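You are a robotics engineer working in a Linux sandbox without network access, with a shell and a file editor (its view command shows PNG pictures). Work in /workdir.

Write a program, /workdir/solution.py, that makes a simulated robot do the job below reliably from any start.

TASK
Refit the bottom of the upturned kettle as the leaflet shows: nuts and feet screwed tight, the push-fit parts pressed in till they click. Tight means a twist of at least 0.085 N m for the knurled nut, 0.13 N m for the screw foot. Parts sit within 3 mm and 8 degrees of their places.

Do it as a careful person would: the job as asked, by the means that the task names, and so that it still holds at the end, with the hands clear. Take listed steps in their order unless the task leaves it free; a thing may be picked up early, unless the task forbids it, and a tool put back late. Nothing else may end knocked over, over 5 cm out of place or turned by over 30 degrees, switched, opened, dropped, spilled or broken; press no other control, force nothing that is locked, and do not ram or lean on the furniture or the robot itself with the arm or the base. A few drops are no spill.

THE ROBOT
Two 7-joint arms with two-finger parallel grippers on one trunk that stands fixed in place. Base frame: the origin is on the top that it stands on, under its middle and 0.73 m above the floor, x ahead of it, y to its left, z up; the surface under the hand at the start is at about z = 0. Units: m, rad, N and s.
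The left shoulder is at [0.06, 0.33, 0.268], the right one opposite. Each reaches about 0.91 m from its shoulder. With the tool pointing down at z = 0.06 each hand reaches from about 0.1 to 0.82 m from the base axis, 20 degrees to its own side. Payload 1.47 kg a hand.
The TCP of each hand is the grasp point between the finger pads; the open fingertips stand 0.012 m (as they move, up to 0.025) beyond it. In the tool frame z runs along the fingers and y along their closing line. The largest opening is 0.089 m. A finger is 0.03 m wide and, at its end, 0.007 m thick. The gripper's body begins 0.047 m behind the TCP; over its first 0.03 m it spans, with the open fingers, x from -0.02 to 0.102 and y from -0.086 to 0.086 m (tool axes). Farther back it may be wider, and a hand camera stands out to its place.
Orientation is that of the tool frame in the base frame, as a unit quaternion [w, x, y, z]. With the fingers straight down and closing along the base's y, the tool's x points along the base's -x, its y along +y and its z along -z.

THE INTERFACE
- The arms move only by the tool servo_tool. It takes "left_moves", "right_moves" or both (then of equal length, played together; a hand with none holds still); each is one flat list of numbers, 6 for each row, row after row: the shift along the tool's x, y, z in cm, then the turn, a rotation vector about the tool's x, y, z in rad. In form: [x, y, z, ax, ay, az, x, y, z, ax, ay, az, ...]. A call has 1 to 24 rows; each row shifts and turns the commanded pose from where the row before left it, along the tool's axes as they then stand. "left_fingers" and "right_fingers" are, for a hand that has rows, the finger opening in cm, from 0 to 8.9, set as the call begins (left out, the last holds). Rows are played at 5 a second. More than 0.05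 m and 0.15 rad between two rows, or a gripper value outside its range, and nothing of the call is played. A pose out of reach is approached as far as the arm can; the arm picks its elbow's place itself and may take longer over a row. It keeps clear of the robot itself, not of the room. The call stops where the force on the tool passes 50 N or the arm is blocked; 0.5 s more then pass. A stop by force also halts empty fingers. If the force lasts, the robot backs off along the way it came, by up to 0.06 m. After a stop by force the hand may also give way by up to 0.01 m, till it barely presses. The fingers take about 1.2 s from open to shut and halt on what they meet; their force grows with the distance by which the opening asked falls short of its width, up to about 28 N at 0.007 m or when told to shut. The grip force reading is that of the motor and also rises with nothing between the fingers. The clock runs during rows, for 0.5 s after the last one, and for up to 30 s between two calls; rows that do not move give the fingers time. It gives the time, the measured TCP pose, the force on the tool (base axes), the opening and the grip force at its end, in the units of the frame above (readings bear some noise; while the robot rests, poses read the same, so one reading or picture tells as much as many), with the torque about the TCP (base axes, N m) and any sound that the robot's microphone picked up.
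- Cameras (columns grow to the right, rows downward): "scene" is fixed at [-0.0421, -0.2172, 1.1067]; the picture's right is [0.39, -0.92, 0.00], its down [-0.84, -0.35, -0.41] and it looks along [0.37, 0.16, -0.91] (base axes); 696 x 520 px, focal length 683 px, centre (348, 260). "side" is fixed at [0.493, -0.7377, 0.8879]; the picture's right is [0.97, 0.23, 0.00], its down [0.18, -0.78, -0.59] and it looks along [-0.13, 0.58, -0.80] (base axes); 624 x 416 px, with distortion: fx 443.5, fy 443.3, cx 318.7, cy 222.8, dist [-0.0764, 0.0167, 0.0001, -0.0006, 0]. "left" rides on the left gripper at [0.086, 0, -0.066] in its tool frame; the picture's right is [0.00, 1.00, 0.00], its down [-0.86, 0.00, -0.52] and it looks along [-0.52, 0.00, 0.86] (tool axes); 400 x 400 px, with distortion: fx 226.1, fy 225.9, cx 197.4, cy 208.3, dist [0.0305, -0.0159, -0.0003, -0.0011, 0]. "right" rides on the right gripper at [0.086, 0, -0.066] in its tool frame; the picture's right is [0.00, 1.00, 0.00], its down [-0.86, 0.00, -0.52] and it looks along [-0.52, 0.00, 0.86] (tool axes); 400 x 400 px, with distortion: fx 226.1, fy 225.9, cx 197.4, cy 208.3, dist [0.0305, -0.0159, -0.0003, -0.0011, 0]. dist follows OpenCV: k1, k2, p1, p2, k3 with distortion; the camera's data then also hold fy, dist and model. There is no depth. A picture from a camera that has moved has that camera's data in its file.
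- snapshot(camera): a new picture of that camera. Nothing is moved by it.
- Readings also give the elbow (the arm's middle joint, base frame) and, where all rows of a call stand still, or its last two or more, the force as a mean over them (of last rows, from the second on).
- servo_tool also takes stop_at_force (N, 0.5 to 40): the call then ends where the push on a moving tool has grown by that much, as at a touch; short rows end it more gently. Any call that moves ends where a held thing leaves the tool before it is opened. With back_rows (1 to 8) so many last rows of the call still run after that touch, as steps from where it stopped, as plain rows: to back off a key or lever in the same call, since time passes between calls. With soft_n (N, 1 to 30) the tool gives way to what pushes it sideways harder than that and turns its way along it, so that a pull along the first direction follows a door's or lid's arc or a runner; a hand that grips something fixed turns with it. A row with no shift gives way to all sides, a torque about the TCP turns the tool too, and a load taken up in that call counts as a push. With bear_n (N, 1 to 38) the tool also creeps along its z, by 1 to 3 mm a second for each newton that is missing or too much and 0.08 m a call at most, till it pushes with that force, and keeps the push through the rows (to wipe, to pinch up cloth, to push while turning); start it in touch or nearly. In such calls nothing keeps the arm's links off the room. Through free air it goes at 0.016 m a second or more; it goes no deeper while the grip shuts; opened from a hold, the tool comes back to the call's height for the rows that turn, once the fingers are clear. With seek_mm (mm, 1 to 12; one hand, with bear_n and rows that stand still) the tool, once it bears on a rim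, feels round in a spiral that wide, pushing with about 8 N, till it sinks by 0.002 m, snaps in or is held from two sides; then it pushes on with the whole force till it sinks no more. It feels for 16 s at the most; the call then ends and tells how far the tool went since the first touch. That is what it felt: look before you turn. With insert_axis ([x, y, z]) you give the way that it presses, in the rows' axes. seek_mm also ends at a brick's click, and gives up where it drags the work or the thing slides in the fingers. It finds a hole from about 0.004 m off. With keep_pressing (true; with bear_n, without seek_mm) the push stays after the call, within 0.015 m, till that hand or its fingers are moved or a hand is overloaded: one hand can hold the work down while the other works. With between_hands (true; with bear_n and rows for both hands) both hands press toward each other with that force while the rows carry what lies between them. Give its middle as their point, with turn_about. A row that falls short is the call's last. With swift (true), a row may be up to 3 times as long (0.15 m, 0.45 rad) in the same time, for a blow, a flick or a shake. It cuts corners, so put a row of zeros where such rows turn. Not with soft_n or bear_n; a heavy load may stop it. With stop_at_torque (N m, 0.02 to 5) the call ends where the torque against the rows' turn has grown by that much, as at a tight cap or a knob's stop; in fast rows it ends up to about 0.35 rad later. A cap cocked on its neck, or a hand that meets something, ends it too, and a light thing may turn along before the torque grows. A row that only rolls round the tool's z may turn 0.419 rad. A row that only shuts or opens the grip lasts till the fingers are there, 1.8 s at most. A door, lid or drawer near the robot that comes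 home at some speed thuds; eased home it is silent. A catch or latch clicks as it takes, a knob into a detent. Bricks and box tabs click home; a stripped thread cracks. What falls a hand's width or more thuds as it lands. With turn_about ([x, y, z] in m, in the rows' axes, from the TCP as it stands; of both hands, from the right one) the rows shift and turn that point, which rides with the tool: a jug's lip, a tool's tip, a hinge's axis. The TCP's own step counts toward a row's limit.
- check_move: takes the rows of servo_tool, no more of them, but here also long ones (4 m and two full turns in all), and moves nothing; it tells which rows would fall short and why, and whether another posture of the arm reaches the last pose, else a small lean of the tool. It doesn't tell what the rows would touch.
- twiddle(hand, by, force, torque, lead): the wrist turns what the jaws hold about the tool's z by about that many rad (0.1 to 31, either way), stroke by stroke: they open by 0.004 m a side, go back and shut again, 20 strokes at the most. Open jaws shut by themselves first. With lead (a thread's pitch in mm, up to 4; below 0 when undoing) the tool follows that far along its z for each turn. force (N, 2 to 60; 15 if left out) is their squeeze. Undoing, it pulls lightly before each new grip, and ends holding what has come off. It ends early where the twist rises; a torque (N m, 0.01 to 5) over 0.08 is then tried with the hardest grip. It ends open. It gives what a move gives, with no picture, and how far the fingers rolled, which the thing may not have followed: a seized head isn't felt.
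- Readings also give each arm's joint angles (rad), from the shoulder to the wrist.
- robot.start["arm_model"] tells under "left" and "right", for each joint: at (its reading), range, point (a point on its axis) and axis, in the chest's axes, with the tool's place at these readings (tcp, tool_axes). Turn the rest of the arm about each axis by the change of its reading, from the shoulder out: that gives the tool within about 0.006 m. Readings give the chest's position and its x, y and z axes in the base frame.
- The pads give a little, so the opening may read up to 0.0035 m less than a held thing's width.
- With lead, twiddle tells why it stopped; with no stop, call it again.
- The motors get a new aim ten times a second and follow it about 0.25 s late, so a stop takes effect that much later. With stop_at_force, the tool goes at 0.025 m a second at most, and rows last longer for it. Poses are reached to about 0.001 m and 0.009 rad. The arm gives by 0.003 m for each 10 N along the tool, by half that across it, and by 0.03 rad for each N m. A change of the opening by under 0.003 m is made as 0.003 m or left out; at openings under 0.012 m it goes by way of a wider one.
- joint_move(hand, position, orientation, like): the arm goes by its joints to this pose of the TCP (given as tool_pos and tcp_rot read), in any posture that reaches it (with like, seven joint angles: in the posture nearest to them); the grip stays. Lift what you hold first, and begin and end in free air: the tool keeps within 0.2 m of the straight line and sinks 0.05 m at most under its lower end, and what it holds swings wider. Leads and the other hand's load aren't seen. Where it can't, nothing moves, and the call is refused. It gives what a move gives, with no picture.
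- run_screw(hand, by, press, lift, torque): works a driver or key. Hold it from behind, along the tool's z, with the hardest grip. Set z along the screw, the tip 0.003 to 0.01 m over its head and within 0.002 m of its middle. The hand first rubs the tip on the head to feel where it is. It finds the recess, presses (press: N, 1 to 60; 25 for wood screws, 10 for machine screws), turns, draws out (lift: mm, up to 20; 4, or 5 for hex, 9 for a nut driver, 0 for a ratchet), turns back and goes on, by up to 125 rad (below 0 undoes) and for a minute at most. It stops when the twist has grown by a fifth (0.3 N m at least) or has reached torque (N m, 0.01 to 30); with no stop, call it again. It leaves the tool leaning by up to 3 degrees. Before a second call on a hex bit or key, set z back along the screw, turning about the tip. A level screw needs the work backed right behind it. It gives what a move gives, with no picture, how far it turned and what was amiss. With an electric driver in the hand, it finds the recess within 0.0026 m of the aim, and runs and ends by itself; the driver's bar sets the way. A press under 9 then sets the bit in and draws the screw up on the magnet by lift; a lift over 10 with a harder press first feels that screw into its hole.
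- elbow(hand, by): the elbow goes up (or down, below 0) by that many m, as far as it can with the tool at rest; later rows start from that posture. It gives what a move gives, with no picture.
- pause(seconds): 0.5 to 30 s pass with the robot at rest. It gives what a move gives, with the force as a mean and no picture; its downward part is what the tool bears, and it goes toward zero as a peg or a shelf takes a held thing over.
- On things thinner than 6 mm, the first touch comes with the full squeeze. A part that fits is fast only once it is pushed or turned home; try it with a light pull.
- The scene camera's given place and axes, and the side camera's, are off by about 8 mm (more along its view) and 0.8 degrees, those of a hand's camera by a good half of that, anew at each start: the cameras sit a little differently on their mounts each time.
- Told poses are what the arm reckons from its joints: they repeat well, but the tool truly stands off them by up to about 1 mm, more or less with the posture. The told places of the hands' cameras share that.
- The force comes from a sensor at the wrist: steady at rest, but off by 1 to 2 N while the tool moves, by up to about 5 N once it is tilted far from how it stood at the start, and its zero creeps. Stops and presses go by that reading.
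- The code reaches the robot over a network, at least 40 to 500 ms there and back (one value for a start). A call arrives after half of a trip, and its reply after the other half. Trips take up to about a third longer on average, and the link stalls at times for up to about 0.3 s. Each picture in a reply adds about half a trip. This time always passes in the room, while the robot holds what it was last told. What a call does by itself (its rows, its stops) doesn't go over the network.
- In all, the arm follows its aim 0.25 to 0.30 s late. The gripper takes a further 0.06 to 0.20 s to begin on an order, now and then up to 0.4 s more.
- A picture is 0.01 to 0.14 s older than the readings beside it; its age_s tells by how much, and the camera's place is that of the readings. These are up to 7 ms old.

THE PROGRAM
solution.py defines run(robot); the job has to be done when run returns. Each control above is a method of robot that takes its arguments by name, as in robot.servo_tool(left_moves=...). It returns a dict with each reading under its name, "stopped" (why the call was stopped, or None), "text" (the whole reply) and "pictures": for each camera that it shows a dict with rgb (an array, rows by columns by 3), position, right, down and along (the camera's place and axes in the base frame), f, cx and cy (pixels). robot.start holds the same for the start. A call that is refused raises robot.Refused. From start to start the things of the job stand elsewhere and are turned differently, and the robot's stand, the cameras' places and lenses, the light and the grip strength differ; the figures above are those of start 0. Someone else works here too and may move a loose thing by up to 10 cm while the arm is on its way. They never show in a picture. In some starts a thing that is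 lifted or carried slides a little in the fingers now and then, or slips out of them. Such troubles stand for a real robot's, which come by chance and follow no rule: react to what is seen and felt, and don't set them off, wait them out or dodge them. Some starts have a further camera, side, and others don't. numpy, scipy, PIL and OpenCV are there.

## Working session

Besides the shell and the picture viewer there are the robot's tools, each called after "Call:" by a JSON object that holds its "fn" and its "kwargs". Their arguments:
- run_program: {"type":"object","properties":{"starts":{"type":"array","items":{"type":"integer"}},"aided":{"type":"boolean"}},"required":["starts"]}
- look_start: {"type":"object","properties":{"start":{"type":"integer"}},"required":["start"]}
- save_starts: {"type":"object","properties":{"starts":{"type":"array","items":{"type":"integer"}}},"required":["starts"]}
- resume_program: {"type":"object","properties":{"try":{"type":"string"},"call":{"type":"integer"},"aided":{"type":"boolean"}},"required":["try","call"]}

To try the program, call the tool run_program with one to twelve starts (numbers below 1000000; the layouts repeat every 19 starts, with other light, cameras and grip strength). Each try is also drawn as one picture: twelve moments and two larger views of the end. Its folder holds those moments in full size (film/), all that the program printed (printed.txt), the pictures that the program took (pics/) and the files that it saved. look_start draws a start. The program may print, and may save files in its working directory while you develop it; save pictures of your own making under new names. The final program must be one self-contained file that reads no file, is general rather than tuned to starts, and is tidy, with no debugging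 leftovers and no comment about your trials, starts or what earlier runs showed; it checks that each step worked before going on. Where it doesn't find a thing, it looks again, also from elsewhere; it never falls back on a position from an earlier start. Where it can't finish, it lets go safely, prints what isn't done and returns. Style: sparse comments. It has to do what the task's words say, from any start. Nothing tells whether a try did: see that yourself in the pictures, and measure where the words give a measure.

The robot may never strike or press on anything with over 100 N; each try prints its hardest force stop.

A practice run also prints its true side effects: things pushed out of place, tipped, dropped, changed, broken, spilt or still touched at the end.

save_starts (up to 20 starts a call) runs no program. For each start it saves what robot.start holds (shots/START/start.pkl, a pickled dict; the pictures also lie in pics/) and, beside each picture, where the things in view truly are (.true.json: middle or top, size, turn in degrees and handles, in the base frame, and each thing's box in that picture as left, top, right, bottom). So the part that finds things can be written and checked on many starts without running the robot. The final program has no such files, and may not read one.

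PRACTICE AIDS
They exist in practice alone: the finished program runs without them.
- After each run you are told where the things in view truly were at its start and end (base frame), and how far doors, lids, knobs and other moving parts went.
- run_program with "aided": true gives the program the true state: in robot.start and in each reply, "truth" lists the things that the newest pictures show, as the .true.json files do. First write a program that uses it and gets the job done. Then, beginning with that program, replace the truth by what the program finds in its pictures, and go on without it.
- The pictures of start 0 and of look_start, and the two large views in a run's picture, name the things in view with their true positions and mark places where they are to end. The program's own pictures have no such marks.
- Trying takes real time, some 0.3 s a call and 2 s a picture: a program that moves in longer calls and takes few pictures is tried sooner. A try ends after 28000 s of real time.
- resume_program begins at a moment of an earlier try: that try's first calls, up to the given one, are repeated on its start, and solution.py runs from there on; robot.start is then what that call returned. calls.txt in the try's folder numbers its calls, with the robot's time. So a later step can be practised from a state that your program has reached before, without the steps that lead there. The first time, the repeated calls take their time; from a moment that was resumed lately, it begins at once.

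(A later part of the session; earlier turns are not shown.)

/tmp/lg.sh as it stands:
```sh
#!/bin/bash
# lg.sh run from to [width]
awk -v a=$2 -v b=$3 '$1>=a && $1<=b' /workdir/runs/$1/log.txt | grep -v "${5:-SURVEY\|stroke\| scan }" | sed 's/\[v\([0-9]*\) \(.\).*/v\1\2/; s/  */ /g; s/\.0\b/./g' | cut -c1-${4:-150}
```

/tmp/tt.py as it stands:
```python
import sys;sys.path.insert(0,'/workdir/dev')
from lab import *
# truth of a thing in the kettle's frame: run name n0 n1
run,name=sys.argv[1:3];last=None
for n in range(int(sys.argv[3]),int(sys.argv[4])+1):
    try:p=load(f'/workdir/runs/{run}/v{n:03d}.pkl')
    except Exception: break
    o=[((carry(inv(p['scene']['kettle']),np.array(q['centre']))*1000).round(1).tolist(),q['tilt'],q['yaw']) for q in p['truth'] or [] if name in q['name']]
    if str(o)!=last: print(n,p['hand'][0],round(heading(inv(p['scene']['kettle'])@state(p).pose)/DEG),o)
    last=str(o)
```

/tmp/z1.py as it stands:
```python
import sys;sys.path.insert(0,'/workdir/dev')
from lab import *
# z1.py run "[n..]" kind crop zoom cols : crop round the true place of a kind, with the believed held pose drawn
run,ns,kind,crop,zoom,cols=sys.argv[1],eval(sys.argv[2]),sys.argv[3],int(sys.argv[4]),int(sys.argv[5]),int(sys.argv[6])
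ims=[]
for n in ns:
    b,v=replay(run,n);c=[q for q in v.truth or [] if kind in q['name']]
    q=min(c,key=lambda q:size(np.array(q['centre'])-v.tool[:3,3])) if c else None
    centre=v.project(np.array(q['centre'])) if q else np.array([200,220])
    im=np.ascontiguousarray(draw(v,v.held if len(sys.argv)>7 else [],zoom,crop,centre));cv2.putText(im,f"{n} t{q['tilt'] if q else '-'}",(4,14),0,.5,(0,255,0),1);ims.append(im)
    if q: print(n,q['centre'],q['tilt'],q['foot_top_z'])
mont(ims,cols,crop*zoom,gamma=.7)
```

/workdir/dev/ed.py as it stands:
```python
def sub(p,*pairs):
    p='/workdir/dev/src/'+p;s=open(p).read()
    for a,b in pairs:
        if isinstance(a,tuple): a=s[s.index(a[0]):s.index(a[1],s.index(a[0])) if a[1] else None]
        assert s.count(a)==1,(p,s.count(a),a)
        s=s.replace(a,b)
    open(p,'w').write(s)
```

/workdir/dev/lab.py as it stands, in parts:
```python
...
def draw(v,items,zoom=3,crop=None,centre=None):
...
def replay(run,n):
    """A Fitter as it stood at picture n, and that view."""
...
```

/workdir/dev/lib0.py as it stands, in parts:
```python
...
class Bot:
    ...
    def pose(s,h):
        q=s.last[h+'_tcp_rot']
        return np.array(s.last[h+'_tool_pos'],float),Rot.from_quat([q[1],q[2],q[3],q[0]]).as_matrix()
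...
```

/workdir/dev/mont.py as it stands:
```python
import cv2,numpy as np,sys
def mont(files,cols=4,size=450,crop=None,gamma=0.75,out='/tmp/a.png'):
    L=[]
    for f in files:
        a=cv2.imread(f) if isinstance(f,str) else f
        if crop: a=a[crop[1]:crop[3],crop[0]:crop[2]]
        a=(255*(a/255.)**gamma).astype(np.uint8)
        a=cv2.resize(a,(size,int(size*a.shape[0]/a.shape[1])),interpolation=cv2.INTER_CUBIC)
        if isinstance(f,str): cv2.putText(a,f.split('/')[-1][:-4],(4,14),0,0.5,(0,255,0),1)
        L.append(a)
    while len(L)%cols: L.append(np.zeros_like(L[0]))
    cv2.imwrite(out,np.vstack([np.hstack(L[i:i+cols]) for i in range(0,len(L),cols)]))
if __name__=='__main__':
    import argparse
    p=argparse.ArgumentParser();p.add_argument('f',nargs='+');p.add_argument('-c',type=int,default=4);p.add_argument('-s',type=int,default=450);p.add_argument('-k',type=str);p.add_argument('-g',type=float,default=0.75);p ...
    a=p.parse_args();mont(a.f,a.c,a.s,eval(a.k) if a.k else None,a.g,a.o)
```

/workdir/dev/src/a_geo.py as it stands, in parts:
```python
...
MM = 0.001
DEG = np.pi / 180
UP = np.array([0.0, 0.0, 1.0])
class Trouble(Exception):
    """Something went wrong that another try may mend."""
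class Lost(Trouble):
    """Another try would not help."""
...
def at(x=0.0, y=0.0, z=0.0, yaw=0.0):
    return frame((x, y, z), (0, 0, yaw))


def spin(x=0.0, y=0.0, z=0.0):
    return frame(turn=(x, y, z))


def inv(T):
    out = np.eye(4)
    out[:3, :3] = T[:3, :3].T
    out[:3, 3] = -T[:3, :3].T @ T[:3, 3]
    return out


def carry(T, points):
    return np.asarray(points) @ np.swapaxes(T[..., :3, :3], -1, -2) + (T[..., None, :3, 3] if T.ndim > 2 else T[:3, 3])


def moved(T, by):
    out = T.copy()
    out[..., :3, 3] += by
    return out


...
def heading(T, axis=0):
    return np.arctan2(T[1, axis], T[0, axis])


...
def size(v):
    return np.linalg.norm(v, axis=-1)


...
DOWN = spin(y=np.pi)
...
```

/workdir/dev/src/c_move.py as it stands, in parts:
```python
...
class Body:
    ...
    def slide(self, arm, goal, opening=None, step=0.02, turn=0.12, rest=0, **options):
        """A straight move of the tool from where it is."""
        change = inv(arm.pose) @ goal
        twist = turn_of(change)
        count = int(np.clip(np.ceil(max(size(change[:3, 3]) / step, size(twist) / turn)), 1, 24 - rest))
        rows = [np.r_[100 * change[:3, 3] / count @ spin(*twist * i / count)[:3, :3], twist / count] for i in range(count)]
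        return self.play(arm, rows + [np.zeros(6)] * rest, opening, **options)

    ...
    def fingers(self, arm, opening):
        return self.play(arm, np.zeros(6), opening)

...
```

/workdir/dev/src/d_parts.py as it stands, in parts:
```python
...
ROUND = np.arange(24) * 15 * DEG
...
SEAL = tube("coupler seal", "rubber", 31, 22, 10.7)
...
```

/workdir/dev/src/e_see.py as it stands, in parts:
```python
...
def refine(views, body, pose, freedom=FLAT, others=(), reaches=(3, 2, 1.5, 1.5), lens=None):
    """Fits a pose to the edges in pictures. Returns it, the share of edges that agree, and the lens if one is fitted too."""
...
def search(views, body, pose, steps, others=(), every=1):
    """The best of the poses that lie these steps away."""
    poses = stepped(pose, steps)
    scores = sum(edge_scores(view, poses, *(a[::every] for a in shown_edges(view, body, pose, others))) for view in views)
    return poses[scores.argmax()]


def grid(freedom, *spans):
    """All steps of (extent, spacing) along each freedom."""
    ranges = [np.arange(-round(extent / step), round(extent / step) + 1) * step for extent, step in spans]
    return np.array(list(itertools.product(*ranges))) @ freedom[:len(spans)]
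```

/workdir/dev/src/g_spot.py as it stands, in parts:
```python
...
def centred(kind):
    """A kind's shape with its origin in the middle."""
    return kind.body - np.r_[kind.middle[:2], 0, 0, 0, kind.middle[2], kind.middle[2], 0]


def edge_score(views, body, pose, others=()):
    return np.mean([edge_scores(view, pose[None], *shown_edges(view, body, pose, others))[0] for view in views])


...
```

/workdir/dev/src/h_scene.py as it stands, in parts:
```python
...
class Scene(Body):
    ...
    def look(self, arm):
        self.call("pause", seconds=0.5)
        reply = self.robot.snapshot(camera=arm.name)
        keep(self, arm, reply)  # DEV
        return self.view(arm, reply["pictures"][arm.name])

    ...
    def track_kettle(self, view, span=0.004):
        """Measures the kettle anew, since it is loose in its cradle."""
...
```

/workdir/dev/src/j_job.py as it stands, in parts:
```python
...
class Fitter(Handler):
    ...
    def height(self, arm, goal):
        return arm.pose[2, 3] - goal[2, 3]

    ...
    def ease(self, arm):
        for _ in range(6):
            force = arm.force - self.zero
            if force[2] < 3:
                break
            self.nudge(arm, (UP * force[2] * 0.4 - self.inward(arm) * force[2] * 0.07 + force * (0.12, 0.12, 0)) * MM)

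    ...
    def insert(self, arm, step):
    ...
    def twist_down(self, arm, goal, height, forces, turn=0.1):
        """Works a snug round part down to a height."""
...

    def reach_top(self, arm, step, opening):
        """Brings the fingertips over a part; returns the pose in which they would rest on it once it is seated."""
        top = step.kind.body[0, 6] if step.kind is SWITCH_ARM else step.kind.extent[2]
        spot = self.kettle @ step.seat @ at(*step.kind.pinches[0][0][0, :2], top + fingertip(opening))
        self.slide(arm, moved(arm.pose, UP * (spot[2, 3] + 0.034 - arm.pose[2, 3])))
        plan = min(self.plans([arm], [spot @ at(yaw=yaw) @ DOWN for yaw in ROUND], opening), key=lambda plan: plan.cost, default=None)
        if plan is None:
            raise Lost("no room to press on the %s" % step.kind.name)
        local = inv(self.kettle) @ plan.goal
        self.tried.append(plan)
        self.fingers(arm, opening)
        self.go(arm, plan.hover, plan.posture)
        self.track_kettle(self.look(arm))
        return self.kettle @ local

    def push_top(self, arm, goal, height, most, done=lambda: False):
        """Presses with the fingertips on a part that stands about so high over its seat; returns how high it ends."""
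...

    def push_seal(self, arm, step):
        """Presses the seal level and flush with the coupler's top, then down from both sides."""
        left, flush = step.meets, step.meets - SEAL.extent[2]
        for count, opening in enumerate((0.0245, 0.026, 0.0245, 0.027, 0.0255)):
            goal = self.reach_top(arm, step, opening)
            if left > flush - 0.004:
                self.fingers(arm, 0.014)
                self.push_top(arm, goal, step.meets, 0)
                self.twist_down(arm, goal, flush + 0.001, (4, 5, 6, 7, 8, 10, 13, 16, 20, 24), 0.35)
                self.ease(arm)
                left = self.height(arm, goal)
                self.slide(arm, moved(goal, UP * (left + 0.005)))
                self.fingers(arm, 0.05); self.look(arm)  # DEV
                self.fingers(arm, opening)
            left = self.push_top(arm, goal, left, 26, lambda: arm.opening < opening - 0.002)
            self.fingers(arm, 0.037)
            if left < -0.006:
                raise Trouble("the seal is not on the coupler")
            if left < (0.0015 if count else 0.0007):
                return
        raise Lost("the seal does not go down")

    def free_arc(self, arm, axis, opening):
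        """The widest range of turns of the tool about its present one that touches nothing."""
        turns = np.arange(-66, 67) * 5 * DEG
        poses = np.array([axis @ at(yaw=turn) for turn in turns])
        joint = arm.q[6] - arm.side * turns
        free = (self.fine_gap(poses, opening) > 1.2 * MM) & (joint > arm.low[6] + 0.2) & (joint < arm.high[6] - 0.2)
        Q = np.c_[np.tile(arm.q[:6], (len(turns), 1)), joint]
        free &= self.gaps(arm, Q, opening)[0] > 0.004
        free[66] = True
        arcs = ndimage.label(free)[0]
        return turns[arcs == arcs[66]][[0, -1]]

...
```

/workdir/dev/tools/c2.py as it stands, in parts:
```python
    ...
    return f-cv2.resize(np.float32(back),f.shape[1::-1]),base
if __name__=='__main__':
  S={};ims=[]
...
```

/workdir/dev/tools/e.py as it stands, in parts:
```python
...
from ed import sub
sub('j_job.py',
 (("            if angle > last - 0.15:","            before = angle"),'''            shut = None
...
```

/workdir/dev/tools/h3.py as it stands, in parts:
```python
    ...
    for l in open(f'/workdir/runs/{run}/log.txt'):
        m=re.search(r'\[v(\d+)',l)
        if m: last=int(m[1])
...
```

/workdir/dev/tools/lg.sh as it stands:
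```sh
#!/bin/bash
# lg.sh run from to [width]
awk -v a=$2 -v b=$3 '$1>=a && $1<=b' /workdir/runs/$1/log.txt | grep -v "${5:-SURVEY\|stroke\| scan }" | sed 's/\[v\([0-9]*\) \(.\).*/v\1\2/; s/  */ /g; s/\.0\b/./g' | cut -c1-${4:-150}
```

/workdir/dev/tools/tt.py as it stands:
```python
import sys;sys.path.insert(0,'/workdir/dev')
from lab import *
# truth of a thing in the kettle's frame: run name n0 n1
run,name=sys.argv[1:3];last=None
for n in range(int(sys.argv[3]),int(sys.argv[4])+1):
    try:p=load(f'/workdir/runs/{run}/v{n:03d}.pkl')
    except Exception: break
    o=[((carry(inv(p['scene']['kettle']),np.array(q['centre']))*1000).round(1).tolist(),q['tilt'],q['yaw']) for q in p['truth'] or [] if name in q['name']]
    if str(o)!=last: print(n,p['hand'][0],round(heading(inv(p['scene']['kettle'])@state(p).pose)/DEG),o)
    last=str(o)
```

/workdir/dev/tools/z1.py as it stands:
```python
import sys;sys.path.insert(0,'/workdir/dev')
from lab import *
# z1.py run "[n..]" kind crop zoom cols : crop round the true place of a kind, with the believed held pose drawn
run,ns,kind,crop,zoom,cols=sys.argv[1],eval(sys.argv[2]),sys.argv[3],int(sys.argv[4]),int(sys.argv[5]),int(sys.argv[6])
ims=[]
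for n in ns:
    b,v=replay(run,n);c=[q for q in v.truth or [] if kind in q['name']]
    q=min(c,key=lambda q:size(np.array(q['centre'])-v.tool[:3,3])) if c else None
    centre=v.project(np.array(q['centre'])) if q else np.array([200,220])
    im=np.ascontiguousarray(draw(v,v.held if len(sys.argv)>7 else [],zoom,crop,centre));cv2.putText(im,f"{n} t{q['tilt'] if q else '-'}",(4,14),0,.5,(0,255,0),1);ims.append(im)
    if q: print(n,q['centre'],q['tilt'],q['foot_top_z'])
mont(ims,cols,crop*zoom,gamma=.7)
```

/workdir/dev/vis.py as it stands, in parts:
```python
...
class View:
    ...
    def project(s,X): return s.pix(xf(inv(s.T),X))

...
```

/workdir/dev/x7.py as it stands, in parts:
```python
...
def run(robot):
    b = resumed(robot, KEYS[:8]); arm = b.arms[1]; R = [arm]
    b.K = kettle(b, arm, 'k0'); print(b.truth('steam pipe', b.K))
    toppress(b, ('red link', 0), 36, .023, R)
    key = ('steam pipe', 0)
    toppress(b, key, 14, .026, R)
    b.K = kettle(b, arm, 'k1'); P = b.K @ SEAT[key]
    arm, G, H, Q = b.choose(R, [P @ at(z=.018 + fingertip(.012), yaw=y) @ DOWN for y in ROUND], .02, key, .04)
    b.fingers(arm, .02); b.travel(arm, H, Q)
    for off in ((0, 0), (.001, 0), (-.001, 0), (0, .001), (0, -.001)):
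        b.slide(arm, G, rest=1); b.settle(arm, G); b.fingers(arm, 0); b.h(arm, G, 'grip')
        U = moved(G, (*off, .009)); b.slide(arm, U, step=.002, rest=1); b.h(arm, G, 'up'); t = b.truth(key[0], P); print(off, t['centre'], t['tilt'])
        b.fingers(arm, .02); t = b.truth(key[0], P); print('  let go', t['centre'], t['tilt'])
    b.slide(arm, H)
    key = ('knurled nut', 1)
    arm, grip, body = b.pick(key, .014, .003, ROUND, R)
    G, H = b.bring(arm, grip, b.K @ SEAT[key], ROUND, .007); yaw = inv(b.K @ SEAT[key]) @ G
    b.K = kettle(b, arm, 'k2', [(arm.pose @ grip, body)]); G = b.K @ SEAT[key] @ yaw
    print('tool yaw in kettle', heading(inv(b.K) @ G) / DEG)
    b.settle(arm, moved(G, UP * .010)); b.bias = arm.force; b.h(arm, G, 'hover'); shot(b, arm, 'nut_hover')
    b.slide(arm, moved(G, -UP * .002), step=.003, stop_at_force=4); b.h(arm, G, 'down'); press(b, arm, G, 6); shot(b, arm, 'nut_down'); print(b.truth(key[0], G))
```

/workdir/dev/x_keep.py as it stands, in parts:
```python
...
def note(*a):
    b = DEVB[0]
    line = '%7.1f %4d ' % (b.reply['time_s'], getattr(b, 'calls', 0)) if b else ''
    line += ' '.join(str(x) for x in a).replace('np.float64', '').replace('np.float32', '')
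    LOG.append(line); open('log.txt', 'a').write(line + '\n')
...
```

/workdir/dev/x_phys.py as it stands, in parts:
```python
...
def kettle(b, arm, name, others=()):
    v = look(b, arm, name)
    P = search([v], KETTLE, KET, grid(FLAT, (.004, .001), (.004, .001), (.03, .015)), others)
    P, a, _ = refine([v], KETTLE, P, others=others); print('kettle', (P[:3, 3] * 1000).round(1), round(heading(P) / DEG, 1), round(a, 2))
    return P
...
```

```bash
cd /workdir; ls /tmp/lg.sh runs/041_start101/log.txt; t=$(grep "STEP coupler" runs/041_start101/log.txt | head -1 | awk '{print $1}'); /tmp/lg.sh 041_start101 $t 2100 110 "scan\|kettle\|plan\|decide" | head -70
```

```text
/tmp/lg.sh
runs/041_start101/log.txt
 1615.8 991 v126r
 1615.8 991 STEP coupler seal
 1628.6 997 v127l
 1640.1 1003 pick width 21.6 of 31. off [ 0.83 0.07 -0.74]
 1641.3 1005 v128l
 1649.5 1010 v129l
 1649.5 1010 put [260. 120. 5.4] drop 0. lean 35 1.46
 1669.1 1023 v130r
 1675.8 1027 pick width 20. of 31. off [ 0.1 0.09 -0.13]
 1677. 1029 v131r
 1683.1 1034 v132r
 1686. 1037 v133r
 1692.4 1042 over [ 0.1 0.43 29.9 ]
 1693.8 1043 down [ 0. -0.27 24.6 ] limit 25.3
 1704.4 1052 v134r
 1714.3 1059 top [ 0.8 0.26 22.74]
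 1714.3 1059 top pressed 22.74 [ 1.4 0. -0.5] 14.4
 1716.3 1061 work 4 [ 1.2 0.36 21.94] [0.9 0.3 2.4]
 1718.4 1062 work 5 [ 1. 0.06 21.24] [ 2. -0.5 3.7]
 1720. 1063 work 6 [ 1.2 -0.34 21.34] [ 1. -1.6 5.3]
 1722.5 1065 work 7 [ 1.1 0.86 20.24] [1. 0.9 5.4]
 1724.1 1066 work 8 [ 1.4 1.06 20.14] [1.3 1.6 6.5]
 1725.6 1067 work 10 [ 1.2 0.86 20.04] [-0.7 0.1 8.5]
 1728.2 1069 work 13 [ 1.4 0.96 19.44] [ 0.7 0.7 11.2]
 1731.3 1071 work 16 [ 1. 2.46 18.04] [-1.2 1.7 14.1]
 1735.4 1074 work 20 [ 2.2 3.46 17.24] [-1.6 0.3 19.9]
 1737.4 1075 STOPPED stopped in row 4 (right hand): the held thing left the tool; the commanded pose is now th
 1743.2 1081 work 24 [ 2.5 4.26 14.64] [-1.9 0.5 23. ]
 1750.2 1088 v135r
 1759.4 1095 top [-0.4 -0.34 13.84]
 1766.7 1102 top pressed 11.94 [-8. -2.5 25. ] 26.4
 1768.5 1103 STOPPED stopped in row 1 (right hand): the held thing left the tool; the commanded pose is now th
 1775.1 1109 v136r
 1781.2 1113 top [ 1.59 0.41 22.49]
 1781.2 1113 top pressed 22.49 [0.6 0.5 0.2] 14.1
 1783.1 1115 work 4 [ 1.09 0.41 22.39] [0.7 0.2 4. ]
 1785. 1116 work 5 [ 0.89 1.11 21.99] [-0.6 1.5 4.2]
 1786.5 1117 work 6 [ 1.09 0.61 21.79] [0.5 1.9 4.8]
 1789. 1119 work 7 [ 0.99 1.41 20.49] [1. 1.9 5.3]
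 1791.5 1121 work 8 [ 1.59 1.21 19.49] [0.1 1. 7.1]
 1794.1 1123 work 10 [2.190e+00 1.000e-02 1.879e+01] [1.1 0.2 8.7]
 1797.7 1126 work 13 [ 1.99 0.31 18.19] [-0.4 -1.1 11.9]
 1800.7 1128 work 16 [ 2.19 0.81 18.09] [-0.6 -0.1 14.6]
 1804.4 1131 work 20 [ 2.59 0.91 17.69] [-0.9 -1.7 19.1]
 1808.1 1134 work 24 [ 2.69 0.81 16.99] [-1.6 -0.9 23.5]
 1813.7 1139 STOPPED stopped in row 1 (right hand): the held thing left the tool; the commanded pose is now th
 1816.7 1142 v137r
 1822.7 1146 top [ 0.29 0.11 13.29]
 1829.2 1152 top pressed 12.19 [-4.4 -2.2 24.8] 28.
 1838.8 1161 v138r
 1845.8 1166 top [ 0.11 -0.11 25.14]
 1845.8 1166 top pressed 25.14 [-0.2 -0.2 0.5] 13.6
 1847.8 1168 work 4 [ 0.21 0.09 24.84] [-0.7 0.1 3.9]
 1849.4 1169 work 5 [ 0.31 0.79 24.54] [0.4 1. 3.7]
 1852.9 1172 work 6 [ 0.71 1.49 22.54] [0.4 2.2 5.7]
 1854.5 1173 work 7 [ 0.41 1.69 21.64] [0.3 2.1 6. ]
 1858.1 1176 work 8 [ 0.61 1.79 20.84] [-1.6 0.2 8.1]
 1860.6 1178 work 10 [ 1.21 0.99 20.34] [-1. -0.7 10. ]
 1862.5 1179 STOPPED stopped in row 3 (right hand): the held thing left the tool; the commanded pose is now th
 1865.4 1182 work 13 [ 0.71 1.09 19.94] [-2.2 -1.4 12.5]
 1867.3 1183 STOPPED stopped in row 3 (right hand): the held thing left the tool; the commanded pose is now th
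 1869.4 1184 STOPPED stopped in row 1 (right hand): the held thing left the tool; the commanded pose is now th
 1873.1 1187 work 16 [ 1.71 1.69 17.74] [-2.7 -0.3 14.3]
 1877.1 1190 work 20 [ 3.51 1.39 17.14] [ 0.2 -0.3 19.1]
 1881.2 1193 work 24 [ 4.81 2.09 15.64] [ 0.4 -0.3 23.6]
 1884.5 1195 STOPPED stopped in row 1 (right hand): the held thing left the tool; the commanded pose is now th
 1888.7 1199 v139r
 1897.6 1206 top [ 0.21 0.99 18.24]
 1903.3 1212 top pressed 15.94 [-6.6 -3. 25.3] 25.3
 1912.9 1221 v140r
```

```bash
cd /workdir && python3 /tmp/tt.py 041_start101 seal 126 145; python3 /tmp/z1.py 041_start101 "[131,133,134,135,136,138]" "seal" 90 3 6 > /dev/null
```

```text
126 r 116 []
```

View /tmp/a.png

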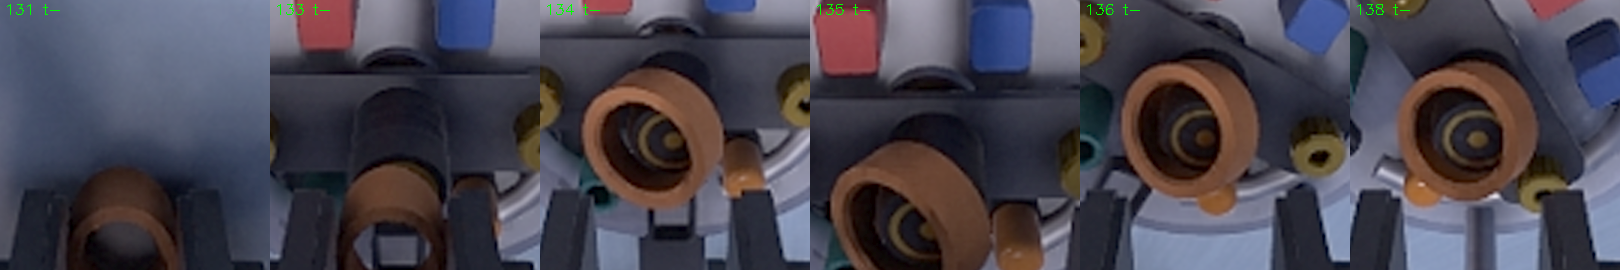

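```bash
cd /workdir && cat dev/res.py dev/build.sh; sed -n '1048,1056p' runs/041_start101/calls.txt | cut -c1-150; ls runs/037_start45 | head; grep -h -A14 "STEP coupler" -c runs/041*/log.txt | head -1; for r in runs/040* runs/041* runs/039_start[45]*; do awk '/STEP coupler/{on=1} /STEP switch arm/{on=0} on && /top pressed/{printf "%s ", $5} on && / work /{w=$4} on&&/ work /{n++} END{print " lastwork", w, n, FILENAME}' $r/log.txt; done | cut -c1-130
```

```text
"""res.py RUN n 'body of work(self)' : builds solution.py to resume from picture n of a run."""
import sys,pickle,base64,zlib,glob,re
run,n,body=sys.argv[1],int(sys.argv[2]),sys.argv[3]
p=pickle.load(open(f'/workdir/runs/{run}/v{n:03d}.pkl','rb'))
blob=base64.b64encode(zlib.compress(pickle.dumps((p['scene'],p['hand'],p['state'],pickle.load(open(f'/workdir/runs/{run}/model.pkl','rb')))))).decode()
src=''.join(open(f).read() for f in sorted(glob.glob('/workdir/dev/src/*.py')))+open('/workdir/dev/x_keep.py').read()
src+=f'''
import base64
SC, HAND, STATE, MODEL = pickle.loads(zlib.decompress(base64.b64decode("{blob}")))
KN = {{k.name: k for k in KINDS + [COVER]}}
_run = run
def run(robot):
    class R:
        Refused = robot.Refused
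        start = {{**STATE, **robot.start, 'arm_model': MODEL}}
        def __getattr__(self, name): return getattr(robot, name)
    _run(R())
def work(self):
    b, sc = self, SC
    b.kettle, b.leaflet, b.walls, b.room, b.bare = sc['kettle'], sc['leaflet'], sc['walls'], sc['room'], sc['bare']
    b.fitted = STEPS[:sc['fitted']]; b.loose = [Thing(KN[k], T, t) for k, T, t in sc['loose']]
    for a, q in zip(b.arms, sc['parking']): a.lens = sc['lens'][a.name]; a.parking = q
    arm = b.arms[HAND == 'right']; step = STEPS[min(sc['fitted'], 17)]
    if sc['held']: t = Thing(KN[sc['held'][0]], sc['held'][1], 1); t.width = sc['held'][2]; arm.hold(t)
    self.look(self.other(arm)); self.look(arm)
'''+''.join('    '+l+'\n' for l in body.split('\n'))+'Fitter.work = work\n'
open('/workdir/solution.py','w').write(src);compile(src,'s','exec')
print([l for l in open(f'/workdir/runs/{run}/log.txt') if f'[v{n:03d}' in l])
#!/bin/bash
# build.sh [extra files...] : concatenates the sources into solution.py
cd /workdir/dev
cat "$@" > /workdir/solution.py
python3 -m py_compile /workdir/solution.py && rm -rf /workdir/__pycache__; wc -l /workdir/solution.py
1048 1700.7 s servo_tool
1049 1702.1 s servo_tool
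1050 1703.3 s joint_move
1051 1704.4 s pause
1052 1704.7 s snapshot
1053 1706.6 s servo_tool
1054 1707.7 s servo_tool
1055 1708.9 s servo_tool
1056 1710.2 s servo_tool
1
24.54 -0.06  lastwork 7 4 runs/040_start76/log.txt
22.64 -0.36  lastwork 7 4 runs/040_start78/log.txt
24.94 -0.96  lastwork 10 6 runs/040_start79/log.txt
22.94 -0.36  lastwork 6 3 runs/040_start80/log.txt
22.24 0.24  lastwork 8 5 runs/040_start81/log.txt
25.24 0.14  lastwork 13 7 runs/040_start83/log.txt
22.34 12.04 13.99 10.29 -0.66  lastwork 10 6 runs/040_start84/log.txt
24.14 -0.26  lastwork 7 4 runs/040_start85/log.txt
24.44 -0.66  lastwork 7 4 runs/040_start87/log.txt
25.24 -0.36  lastwork 10 6 runs/040_start89/log.txt
23.34 0.84 0.59  lastwork 10 6 runs/040_start92/log.txt
23.94 -0.56  lastwork 10 6 runs/040_start93/log.txt
20.94 -0.06  lastwork 7 4 runs/041_start100/log.txt
22.74 11.94 22.49 12.19 25.14 15.94 23.73 12.63 23.37 12.37  lastwork 16 47 runs/041_start101/log.txt
25.04 -0.56  lastwork 10 6 runs/041_start104/log.txt
 lastwork   runs/041_start105/log.txt
22.54 -0.46  lastwork 10 6 runs/041_start107/log.txt
 lastwork   runs/041_start109/log.txt
22.54 -0.56  lastwork 7 4 runs/041_start110/log.txt
25.34 0.24  lastwork 13 7 runs/041_start96/log.txt
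21.14 0.14  lastwork 20 3 runs/039_start45/log.txt
22.24 0.14  lastwork 16 2 runs/039_start46/log.txt
22.34 -0.36  lastwork 16 2 runs/039_start55/log.txt
```

```bash
cd /workdir && python3 - <<'E'
import sys;sys.path.insert(0,'dev')
from ed import sub
sub('j_job.py',(("    def push_seal(self, arm, step):","    def free_arc("),'''    def centre_seal(self, arm, step):
        """Nudges a seal that hangs askew on the coupler's top from four sides."""
        low = moved(self.reach_top(arm, step, 0.05), UP * (step.meets - SEAL.extent[2] - 0.005))
        for turn in 0, np.copysign(np.pi / 2, arm.side * arm.q[6]):
            middle = low @ at(yaw=turn)
            self.slide(arm, moved(middle, UP * 0.025), turn=0.14)
            self.slide(arm, middle, step=0.005, stop_at_force=4)
            for aside in 0.0105, -0.0105, 0:
                self.slide(arm, middle @ at(y=aside), step=0.002, stop_at_force=3)
                note("nudge", ((inv(middle) @ arm.pose)[:3, 3] / MM).round(1), arm.force)  # DEV
                self.look(arm)  # DEV
            self.slide(arm, moved(middle, UP * 0.025))

    def push_seal(self, arm, step):
        """Presses the seal level and flush with the coupler's top, then down from both sides."""
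        left, flush = step.meets, step.meets - SEAL.extent[2]
        for count, opening in enumerate((0.0245, 0.026, 0.0245, 0.027, 0.0255, 0.0245, 0.026)):
            high = left > flush - 0.004
            if high and count:
                self.centre_seal(arm, step)
            goal = self.reach_top(arm, step, 0.014 if high else opening)
            if high:
                self.push_top(arm, goal, step.meets, 0)
                self.twist_down(arm, goal, flush + 0.001, (4, 5, 6, 7, 8, 10, 13, 16, 20)[:7 + count // 2], 0.35)
                self.ease(arm)
                left = self.height(arm, goal)
                note("flat", round(left / MM, 1))  # DEV
                if left > flush + 0.0025:
                    continue
                self.slide(arm, moved(goal, UP * (left + 0.005)))
                self.fingers(arm, 0.05); self.look(arm)  # DEV
                self.fingers(arm, opening)
            left = self.push_top(arm, goal, left, 26, lambda: arm.opening < opening - 0.002)
            self.fingers(arm, 0.037)
            if left < -0.006:
                raise Trouble("the seal is not on the coupler")
            if left < (0.0015 if count else 0.0007):
                return
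        raise Lost("the seal does not go down")

'''))
E
python3 dev/res.py 041_start101 134 'self.push_seal(arm, step)
self.look(arm)'
```

```text
[' 1704.4 1052 [v134 right real 1700 cpu 190]\n']
```

Call:
{"fn": "resume_program", "kwargs": {"try": "041_start101", "call": 1052, "aided": true}}

```text
start 101: the program ran to its end; ended at 1711 s after 6 calls; force stops 0; side effects: none; picture: runs/042_start101/film.png
truly, at the start (base frame, m): thermal cut-out middle [0.192, 0.22, 0.007], turned -143.0 degrees; kettle control middle [0.528, 0.249, 0.015], turned 102.0 degrees; ceramic spacer middle [0.272, -0.109, 0.007], turned 6.0 degrees; ceramic spacer middle [0.51, 0.11, 0.007], turned 155.0 degrees; steam pipe middle [0.448, 0.221, 0.013], turned 33.0 degrees; coupler seal middle [0.347, -0.137, 0.006], turned 173.0 degrees; bottom cover middle [0.472, -0.375, 0.022], turned -154.0 degrees; knurled nut middle [0.472, 0.134, 0.006], turned -18.0 degrees; knurled nut middle [0.283, 0.174, 0.006], turned 18.0 degrees; red link middle [0.503, 0.348, 0.006], turned -15.0 degrees; blue link middle [0.321, -0.047, 0.006], turned -103.0 degrees; pilot light middle [0.213, 0.058, 0.006], turned 21.0 degrees; switch arm middle [0.576, 0.15, 0.005], turned -82.0 degrees; switch paddle middle [0.22, -0.197, 0.006], turned -80.0 degrees; screw foot middle [0.261, -0.265, 0.007], turned 20.0 degrees; screw foot middle [0.296, -0.165, 0.007], turned 150.0 degrees
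truly, at the end (base frame, m): 
Stopped: no room to press on the coupler seal
Not done: coupler seal, switch arm, bottom cover, screw foot, screw foot, screw foot, switch paddle, vent cap
sim 1711 real 1226 cpu 1 seeks 0
```

```bash
cd /workdir && python3 - <<'E'
import sys;sys.path.insert(0,'dev')
from ed import sub
sub('j_job.py',("""            goal = self.reach_top(arm, step, 0.014 if high else opening)
            if high:
""","""            goal = self.reach_top(arm, step, opening)
            if high:
                self.fingers(arm, 0.014)
"""))
E
python3 dev/res.py 041_start101 134 'self.push_seal(arm, step)
self.look(arm)'
```

```text
[' 1704.4 1052 [v134 right real 1700 cpu 190]\n']
```

Call:
{"fn": "resume_program", "kwargs": {"try": "041_start101", "call": 1052, "aided": true}}

```text
start 101: the program ran to its end; ended at 2221 s after 407 calls; force stops 0; side effects: none; picture: runs/043_start101/film.png
truly, at the start (base frame, m): thermal cut-out middle [0.192, 0.22, 0.007], turned -143.0 degrees; kettle control middle [0.528, 0.249, 0.015], turned 102.0 degrees; ceramic spacer middle [0.272, -0.109, 0.007], turned 6.0 degrees; ceramic spacer middle [0.51, 0.11, 0.007], turned 155.0 degrees; steam pipe middle [0.448, 0.221, 0.013], turned 33.0 degrees; coupler seal middle [0.347, -0.137, 0.006], turned 173.0 degrees; bottom cover middle [0.472, -0.375, 0.022], turned -154.0 degrees; knurled nut middle [0.472, 0.134, 0.006], turned -18.0 degrees; knurled nut middle [0.283, 0.174, 0.006], turned 18.0 degrees; red link middle [0.503, 0.348, 0.006], turned -15.0 degrees; blue link middle [0.321, -0.047, 0.006], turned -103.0 degrees; pilot light middle [0.213, 0.058, 0.006], turned 21.0 degrees; switch arm middle [0.576,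 0.15, 0.005], turned -82.0 degrees; switch paddle middle [0.22, -0.197, 0.006], turned -80.0 degrees; screw foot middle [0.261, -0.265, 0.007], turned 20.0 degrees; screw foot middle [0.296, -0.165, 0.007], turned 150.0 degrees
truly, at the end (base frame, m): 
Not done: coupler seal, switch arm, bottom cover, screw foot, screw foot, screw foot, switch paddle, vent cap
sim 2221 real 635 cpu 6 seeks 0
```

```bash
cd /workdir && /tmp/lg.sh 043_start101 0 9999 100 "scan\|kettle\|plan\|decide\|work" | head -70
```

```text
 1705.9 2 v001l
 1707.5 4 v002r
 1712.1 9 v003r
 1721.5 16 top [ 0.27 -0.03 25.74]
 1721.5 16 top pressed 25.74 [ 0.3 0. -0.2] 14.4
 1744.5 34 flat 19.
 1745.6 35 STOPPED stopped in row 1 (right hand): the held thing left the tool; the commanded pose i
 1750.7 39 v004r
 1756.2 42 nudge [-0.4 9.8 -0.6] [-1.7 2.5 2.5]
 1757.4 44 v005r
 1760.7 45 nudge [ 0.1 -9.5 0.8] [-0.5 0.1 1.4]
 1761.9 47 v006r
 1764. 48 nudge [-0.1 -0.3 -0.6] [-0.6 0.9 1.3]
 1765.2 50 v007r
 1773.9 54 nudge [-0.6 9.4 -1.1] [-2.4 -0.4 1.9]
 1775.2 56 v008r
 1778.2 57 nudge [ 0.9 -9.2 0.8] [-0.5 0.8 1.4]
 1779.4 59 v009r
 1781.5 60 nudge [-0.4 0.2 -0.4] [-0.6 0.6 1.2]
 1782.7 62 v010r
 1789.1 68 v011r
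 1798.5 75 top [ 0.57 1.13 24.09]
 1798.5 75 top pressed 24.09 [ 0.5 0.4 -0.4] 13.6
 1821.5 94 flat 17.6
 1822.5 95 STOPPED stopped in row 1 (right hand): the held thing left the tool; the commanded pose i
 1827.6 99 v012r
 1832.8 102 nudge [ 0.4 9.1 -0.3] [ 0.5 -1.4 2.1]
 1834. 104 v013r
 1837.1 105 nudge [ 0.6 -10.4 0.2] [-0.7 0.6 0.9]
 1838.3 107 v014r
 1840.6 108 nudge [0.1 0.4 0.7] [-0.5 0.6 1.2]
 1841.8 110 v015r
 1850.4 114 nudge [ 0.9 8.2 -0.6] [-2.6 0.6 2.3]
 1851.6 116 v016r
 1854.6 117 nudge [ -0.5 -10.4 0.6] [-0.6 0.8 1.1]
 1855.8 119 v017r
 1858.1 120 nudge [ 0. 0.2 -0.3] [-0.5 0.5 1. ]
 1859.3 122 v018r
 1866.4 128 v019r
 1876. 135 top [ 1.02 0.53 25.04]
 1876. 135 top pressed 25.04 [-0.1 -0.1 0.8] 13.6
 1899.8 154 flat 17.3
 1900.8 155 STOPPED stopped in row 1 (right hand): the held thing left the tool; the commanded pose 
 1907.7 159 v020r
 1912.9 162 nudge [ 0.1 11.3 -0.2] [-0.6 1.3 0.8]
 1914.1 164 v021r
 1917.6 165 nudge [-0.4 -8.8 -0.7] [-0.1 -0.8 0.6]
 1918.8 167 v022r
 1921. 168 nudge [-0.2 0.1 0.8] [-0.5 0.7 1.1]
 1922.2 170 v023r
 1930.7 174 nudge [ 0.2 9.3 -0.4] [-2.6 0.7 1.5]
 1931.9 176 v024r
 1935.1 177 nudge [-0. -9.1 -0.3] [-0.6 0.7 0.9]
 1936.4 179 v025r
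 1938.5 180 nudge [-0.2 -0.2 -0.2] [-0.8 0.8 1. ]
 1939.7 182 v026r
 1948.5 188 v027r
 1954.5 192 top [ 0.21 0.16 24.83]
 1954.5 192 top pressed 24.83 [-0.2 -0.2 0.5] 13.6
 1976. 208 flat 16.2
 1979.7 212 v028r
 1985.1 216 top [ 0.71 0.66 20.73]
 1993.3 224 top pressed 13.33 [-5. -3.3 24.5] 30.1
 1996.8 227 STOPPED stopped in row 1 (right hand): the held thing left the tool; the commanded pose 
 2004.8 233 v029r
 2010.2 236 nudge [ 0.3 8. -0.7] [ 0.6 -0.1 0.3]
 2011.4 238 v030r
 2014.6 239 nudge [ 0.3 -10.1 0.7] [-0.7 1. 0.5]
 2015.8 241 v031r
 2017.8 242 nudge [ 0.3 -0.3 0.7] [-0.7 0.8 0.6]
```

```bash
cd /workdir && grep -E "flat|top pressed" runs/043_start101/log.txt | tail -9 | cut -c1-60; cat > /tmp/z4.py <<'E'
import sys;sys.path.insert(0,'/workdir/dev')
from lab import *
# z4.py run "[n..]" "x,y,z(mm, kettle frame)" mm cols px : crop of so many mm round a point of the kettle
run,ns,p,mm,cols,px=sys.argv[1],eval(sys.argv[2]),np.array(eval(sys.argv[3]))*MM,float(sys.argv[4]),int(sys.argv[5]),int(sys.argv[6])
ims=[]
for n in ns:
    r=run
    if isinstance(n,tuple): r,n=n
    b,v=replay(r,n);P=carry(b.kettle,p);c=v.project(P);w=mm*MM/size(P-v.pose[:3,3])*v.focus[0];k=px/w
    im=cv2.warpAffine(np.uint8(v.rgb[:,:,::-1]),np.float32([[k,0,px/2-k*c[0]],[0,k,px/2-k*c[1]]]),(px,px),flags=cv2.INTER_CUBIC)
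    cv2.putText(im,f"{n} y{heading(v.tool)/DEG:.0f}",(4,14),0,.5,(0,255,0),1);ims.append(im)
mont(ims,cols,px,gamma=.6)
E
cp /tmp/z4.py dev/tools; python3 /tmp/z4.py 043_start101 "[4,5,6,8,9,11,12,13,16,19]" 0,0,43 70 5 290
```

```text
 1954.5  192 top pressed 24.83 [-0.2 -0.2  0.5] 13.6
 1976.0  208 flat 16.2
 1993.3  224 top pressed 13.33 [-5.  -3.3 24.5] 30.1
 2052.7  269 top pressed 24.77 [-0.5 -0.3  0.7] 14.1
 2083.0  293 flat 16.0
 2103.6  311 top pressed 13.57 [-0.8 -2.  25.4] 26.4
 2160.5  354 top pressed 23.84 [-0.4 -0.1  0.5] 14.1
 2188.1  377 flat 14.7
 2210.9  398 top pressed -0.16 [-2.8 -1.6 25.1] 25.3
```

View /tmp/a.png

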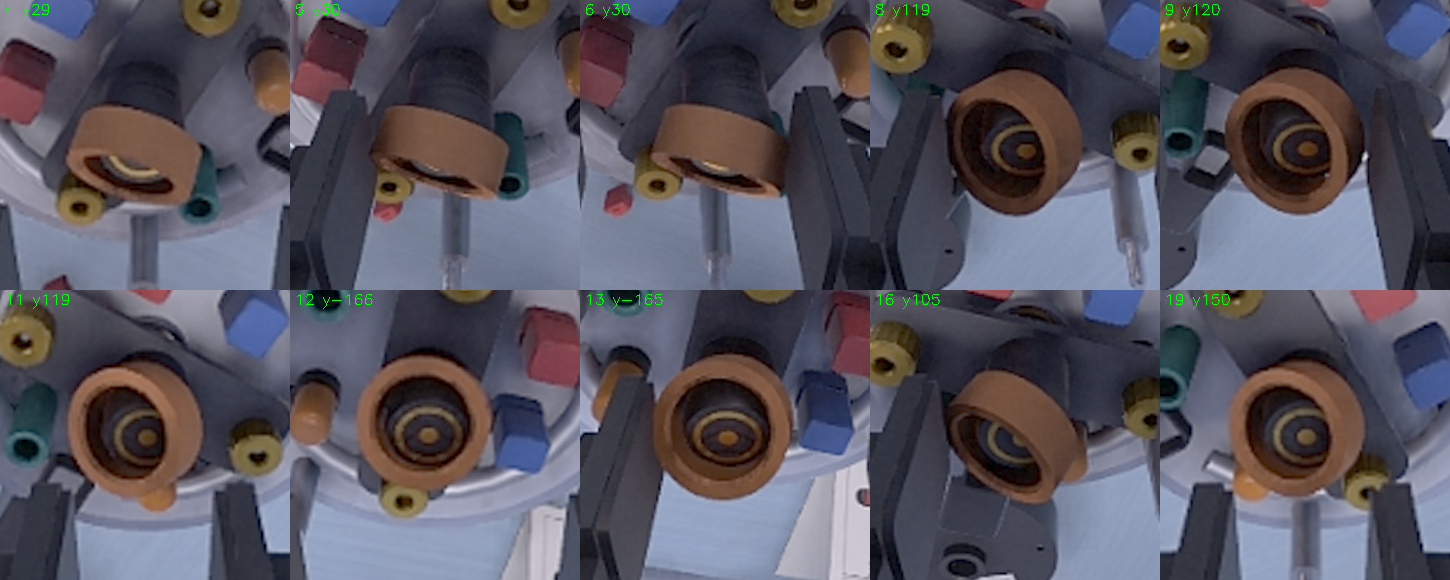

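```bash
cd /workdir && cat > /tmp/s1.py <<'E'
import sys;sys.path.insert(0,'/workdir/dev')
from lab import *
def perch(b,views):
    body=centred(SEAL);top=b.kettle@at(z=0.0177+0.0253);fits=[]
    free=np.eye(6)[:5]
    for yaw,tilt in [(0,0)]+[(y,t) for y in ROUND[::2] for t in (0.22,0.45)]:
        T=moved(top@at(yaw=yaw)@spin(y=tilt),UP*(0.00535-0.011*tilt))
        T=search(views,body,T,grid(free,(0.004,0.001),(0.004,0.001),(0.002,0.001)))
        fits.append((edge_score(views,body,T),T))
    T=max(fits,key=lambda f:f[0])[1]
    T,agree,_=refine(views,body,T,free if len(views)>1 else free[[0,1,3,4]],reaches=(2,1.5,1.5,1.2))
    L=inv(top)@T;return T,f"c {(L[:3,3]*1000).round(1)} tilt {np.degrees(np.arccos(L[2,2])):.0f} low side {heading(L,2)/DEG:.0f} agree {agree:.2f}"
if __name__=='__main__':
    ims=[]
    for ns in [3],[4,5,6,7,8,9,10,11],[4],[11],[12,13,14,16,17,19],[12],[19],[20],[27]:
        V=[replay('043_start101',n) for n in ns];b=V[-1][0];b.track_kettle(V[-1][1]);T,s=perch(b,[v for _,v in V]);print(ns,s,'tool yaw',round(heading(inv(b.kettle)@V[-1][1].tool)/DEG))
        if len(ns)>1:
            for _,v in V[::3]: ims.append(draw(v,[(T,centred(SEAL))],3,90))
    mont(ims,5,270,gamma=.6)
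E
python3 /tmp/s1.py
```

```text
[3] c [ 0.7 -4.2 -1.6] tilt 22 low side -111 agree 0.76 tool yaw 180
[4, 5, 6, 7, 8, 9, 10, 11] c [-0.2 -3.6  0. ] tilt 31 low side -90 agree 0.55 tool yaw -150
[4] c [ 0.  -2.8  1.4] tilt 29 low side -92 agree 0.70 tool yaw 119
[11] c [-1.1 -3.9  1.4] tilt 33 low side -89 agree 0.80 tool yaw -150
[12, 13, 14, 16, 17, 19] c [ 2.2 -2.1 -1.4] tilt 30 low side -62 agree 0.63 tool yaw -119
[12] c [ 2.6 -2.1 -1.6] tilt 28 low side -82 agree 0.86 tool yaw -76
[19] c [ 0.9 -3.5  1.4] tilt 29 low side -62 agree 0.74 tool yaw -119
[20] c [ 2.6  0.1 -0.6] tilt 24 low side -26 agree 0.78 tool yaw 89
[27] c [3.1 0.6 0.4] tilt 23 low side -26 agree 0.84 tool yaw 60
```

View /tmp/a.png

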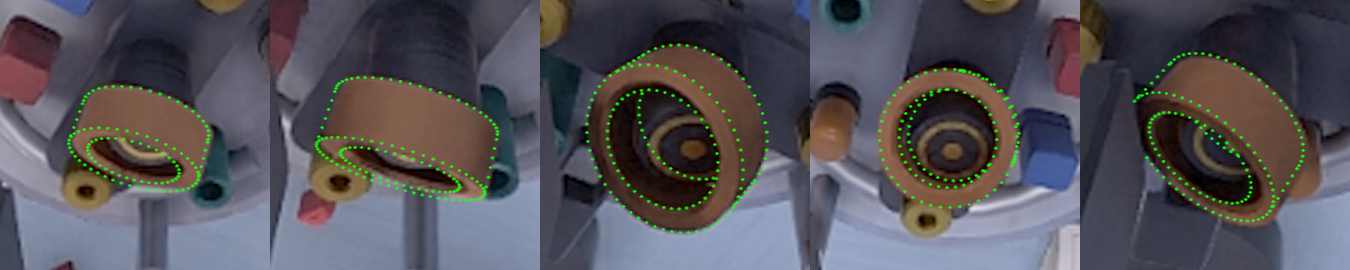

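```bash
cd /workdir && cat > /tmp/s2.py <<'E'
import sys;sys.path.insert(0,'/tmp')
from s1 import *
import re
for f in sorted(glob.glob('/workdir/runs/04[01]_start*')):
    run=f.split('/')[-1];on=down=False
    for l in open(f+'/log.txt'):
        if 'STEP coupler seal' in l: on=True
        if on and ' down [' in l: down=True
        m=re.search(r'\[v(\d+)',l)
        if on and down and m:
            n=int(m[1]);b,v=replay(run,n);b.track_kettle(v);t0=time.time();T,s=perch(b,[v]);print(run,n,s,'grip yaw',round(heading(inv(b.kettle)@replay(run,n-1)[1].tool)/DEG),round(time.time()-t0,1));break
E
python3 /tmp/s2.py
```

```text
040_start76 95 c [-0.8  0.6  2.9] tilt 10 low side 106 agree 0.82 grip yaw 180 0.8
040_start78 87 c [ 0.9 -0.3  3.9] tilt 8 low side -114 agree 0.82 grip yaw -1 0.9
040_start79 119 c [-2.9  0.9  4.9] tilt 13 low side 95 agree 0.88 grip yaw 180 0.9
040_start80 97 c [-1.2 -0.3  4.3] tilt 5 low side 65 agree 0.80 grip yaw -180 0.9
040_start81 84 c [-0.9 -0.6  4.3] tilt 3 low side -62 agree 0.83 grip yaw -180 0.8
040_start83 104 c [-2.   0.2  5.3] tilt 5 low side 73 agree 0.82 grip yaw -180 0.9
040_start84 101 c [-1.  -0.2  4.3] tilt 3 low side 85 agree 0.78 grip yaw -180 0.9
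040_start85 94 c [-2.3  0.4  4.9] tilt 8 low side 111 agree 0.84 grip yaw 180 0.9
040_start87 89 c [-0.8  0.7  2.9] tilt 11 low side 95 agree 0.79 grip yaw 179 0.8
040_start89 95 c [ 3.8 -0.1  3.9] tilt 15 low side -12 agree 0.92 grip yaw 0 0.7
040_start92 85 c [2.1 0.6 4.9] tilt 5 low side 48 agree 0.86 grip yaw 0 0.7
040_start93 95 c [-1.5 -1.1  4.3] tilt 5 low side -88 agree 0.86 grip yaw -180 0.8
041_start100 166 c [-0.8 -0.8  4.3] tilt 2 low side 92 agree 0.76 grip yaw 180 0.7
041_start101 134 c [ 0.2 -4.1 -0.6] tilt 21 low side -108 agree 0.81 grip yaw 180 0.7
041_start104 122 c [2.  0.4 2.9] tilt 11 low side 15 agree 0.80 grip yaw 1 0.8
041_start107 145 c [0.8 0.3 3.3] tilt 3 low side 6 agree 0.79 grip yaw 0 0.7
041_start110 172 c [0.8 0.5 3.3] tilt 5 low side 52 agree 0.83 grip yaw 0 0.7
041_start96 406 c [-1.8 -2.1  5.3] tilt 6 low side -82 agree 0.80 grip yaw -180 0.8
```

```bash
cd /workdir && cp /tmp/s1.py /tmp/s2.py dev/tools && python3 - <<'E'
import sys;sys.path.insert(0,'dev')
from ed import sub
sub('j_job.py',(("    def centre_seal(self, arm, step):","    def free_arc("),'''    def seal_lean(self, view, step):
        """The level part of the seal's axis as it perches on the coupler; it points to the low side."""
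        body, free, fits = centred(SEAL), np.eye(6), []
        for yaw, tilt in [(0, 0), *itertools.product(ROUND[::2], (0.22, 0.45))]:
            pose = self.kettle @ step.seat @ at(z=step.meets + SEAL.middle[2] - 0.011 * tilt, yaw=yaw) @ spin(y=tilt)
            fits.append(search([view], body, pose, grid(free, (0.004, 0.001), (0.004, 0.001), (0.002, 0.001))))
        pose = max(fits, key=lambda pose: edge_score([view], body, pose))
        pose, agree, _ = refine([view], body, pose, free[[0, 1, 3, 4]], reaches=(2, 1.5, 1.5, 1.2))
        note("seal lean", round(np.arccos(pose[2, 2]) / DEG), round(agree, 2))  # DEV
        return pose[:3, 2] * (1, 1, 0) * (agree > 0.5)

    def level_seal(self, arm, step, lean):
        """A straight push locks a seal that leans far, so its top is dragged towards its high side."""
        yaws = np.arctan2(lean[1], lean[0]) - heading(self.kettle) + np.array([70, 90, 110, -70, -90, -110]) * DEG
        goal = self.reach_top(arm, step, 0.0245, yaws)
        self.fingers(arm, 0.018)
        start = moved(goal, 0.017 * lean)
        self.push_top(arm, start, step.meets, 0)
        self.slide(arm, moved(goal, UP * self.height(arm, goal)), step=0.001, bear_n=3)
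        note("dragged", ((arm.pose - goal)[:3, 3] / MM).round(2), (arm.force - self.zero).round(1))  # DEV
        return goal

    def push_seal(self, arm, step):
        """Presses the seal level and flush with the coupler's top, then down from both sides."""
        left, flush = step.meets, step.meets - SEAL.extent[2]
        for count, opening in enumerate((0.0245, 0.026, 0.0245, 0.027, 0.0255, 0.0245, 0.026)):
            goal = self.reach_top(arm, step, opening)
            if left > flush - 0.004:
                lean = self.seal_lean(arm.last_view, step)
                if size(lean) > 0.25 and count >= getattr(self, 'skip', 0):  # DEV
                    goal = self.level_seal(arm, step, lean)
                else:
                    self.fingers(arm, 0.014)
                    self.push_top(arm, goal, step.meets, 0)
                self.twist_down(arm, goal, flush + 0.001, (4, 5, 6, 7, 8, 10, 13, 16, 20, 24)[:7 + count], 0.35)
                self.ease(arm)
                left = self.height(arm, goal)
                note("flat", round(left / MM, 1))  # DEV
                if left > flush + 0.0025:
                    continue
                self.slide(arm, moved(goal, UP * (left + 0.005)))
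                self.fingers(arm, 0.05); self.look(arm)  # DEV
                self.fingers(arm, opening)
            left = self.push_top(arm, goal, left, 26, lambda: arm.opening < opening - 0.002)
            self.fingers(arm, 0.037)
            if left < -0.006:
                raise Trouble("the seal is not on the coupler")
            if left < (0.0015 if count else 0.0007):
                return
        raise Lost("the seal does not go down")

'''),
("    def reach_top(self, arm, step, opening):","    def reach_top(self, arm, step, opening, yaws=ROUND):"),
("[spot @ at(yaw=yaw) @ DOWN for yaw in ROUND], opening)","[spot @ at(yaw=yaw) @ DOWN for yaw in yaws], opening)"))
E
python3 dev/res.py 041_start101 134 'self.skip=1
self.push_seal(arm, step)
self.look(arm)'
```

```text
[' 1704.4 1052 [v134 right real 1700 cpu 190]\n']
```

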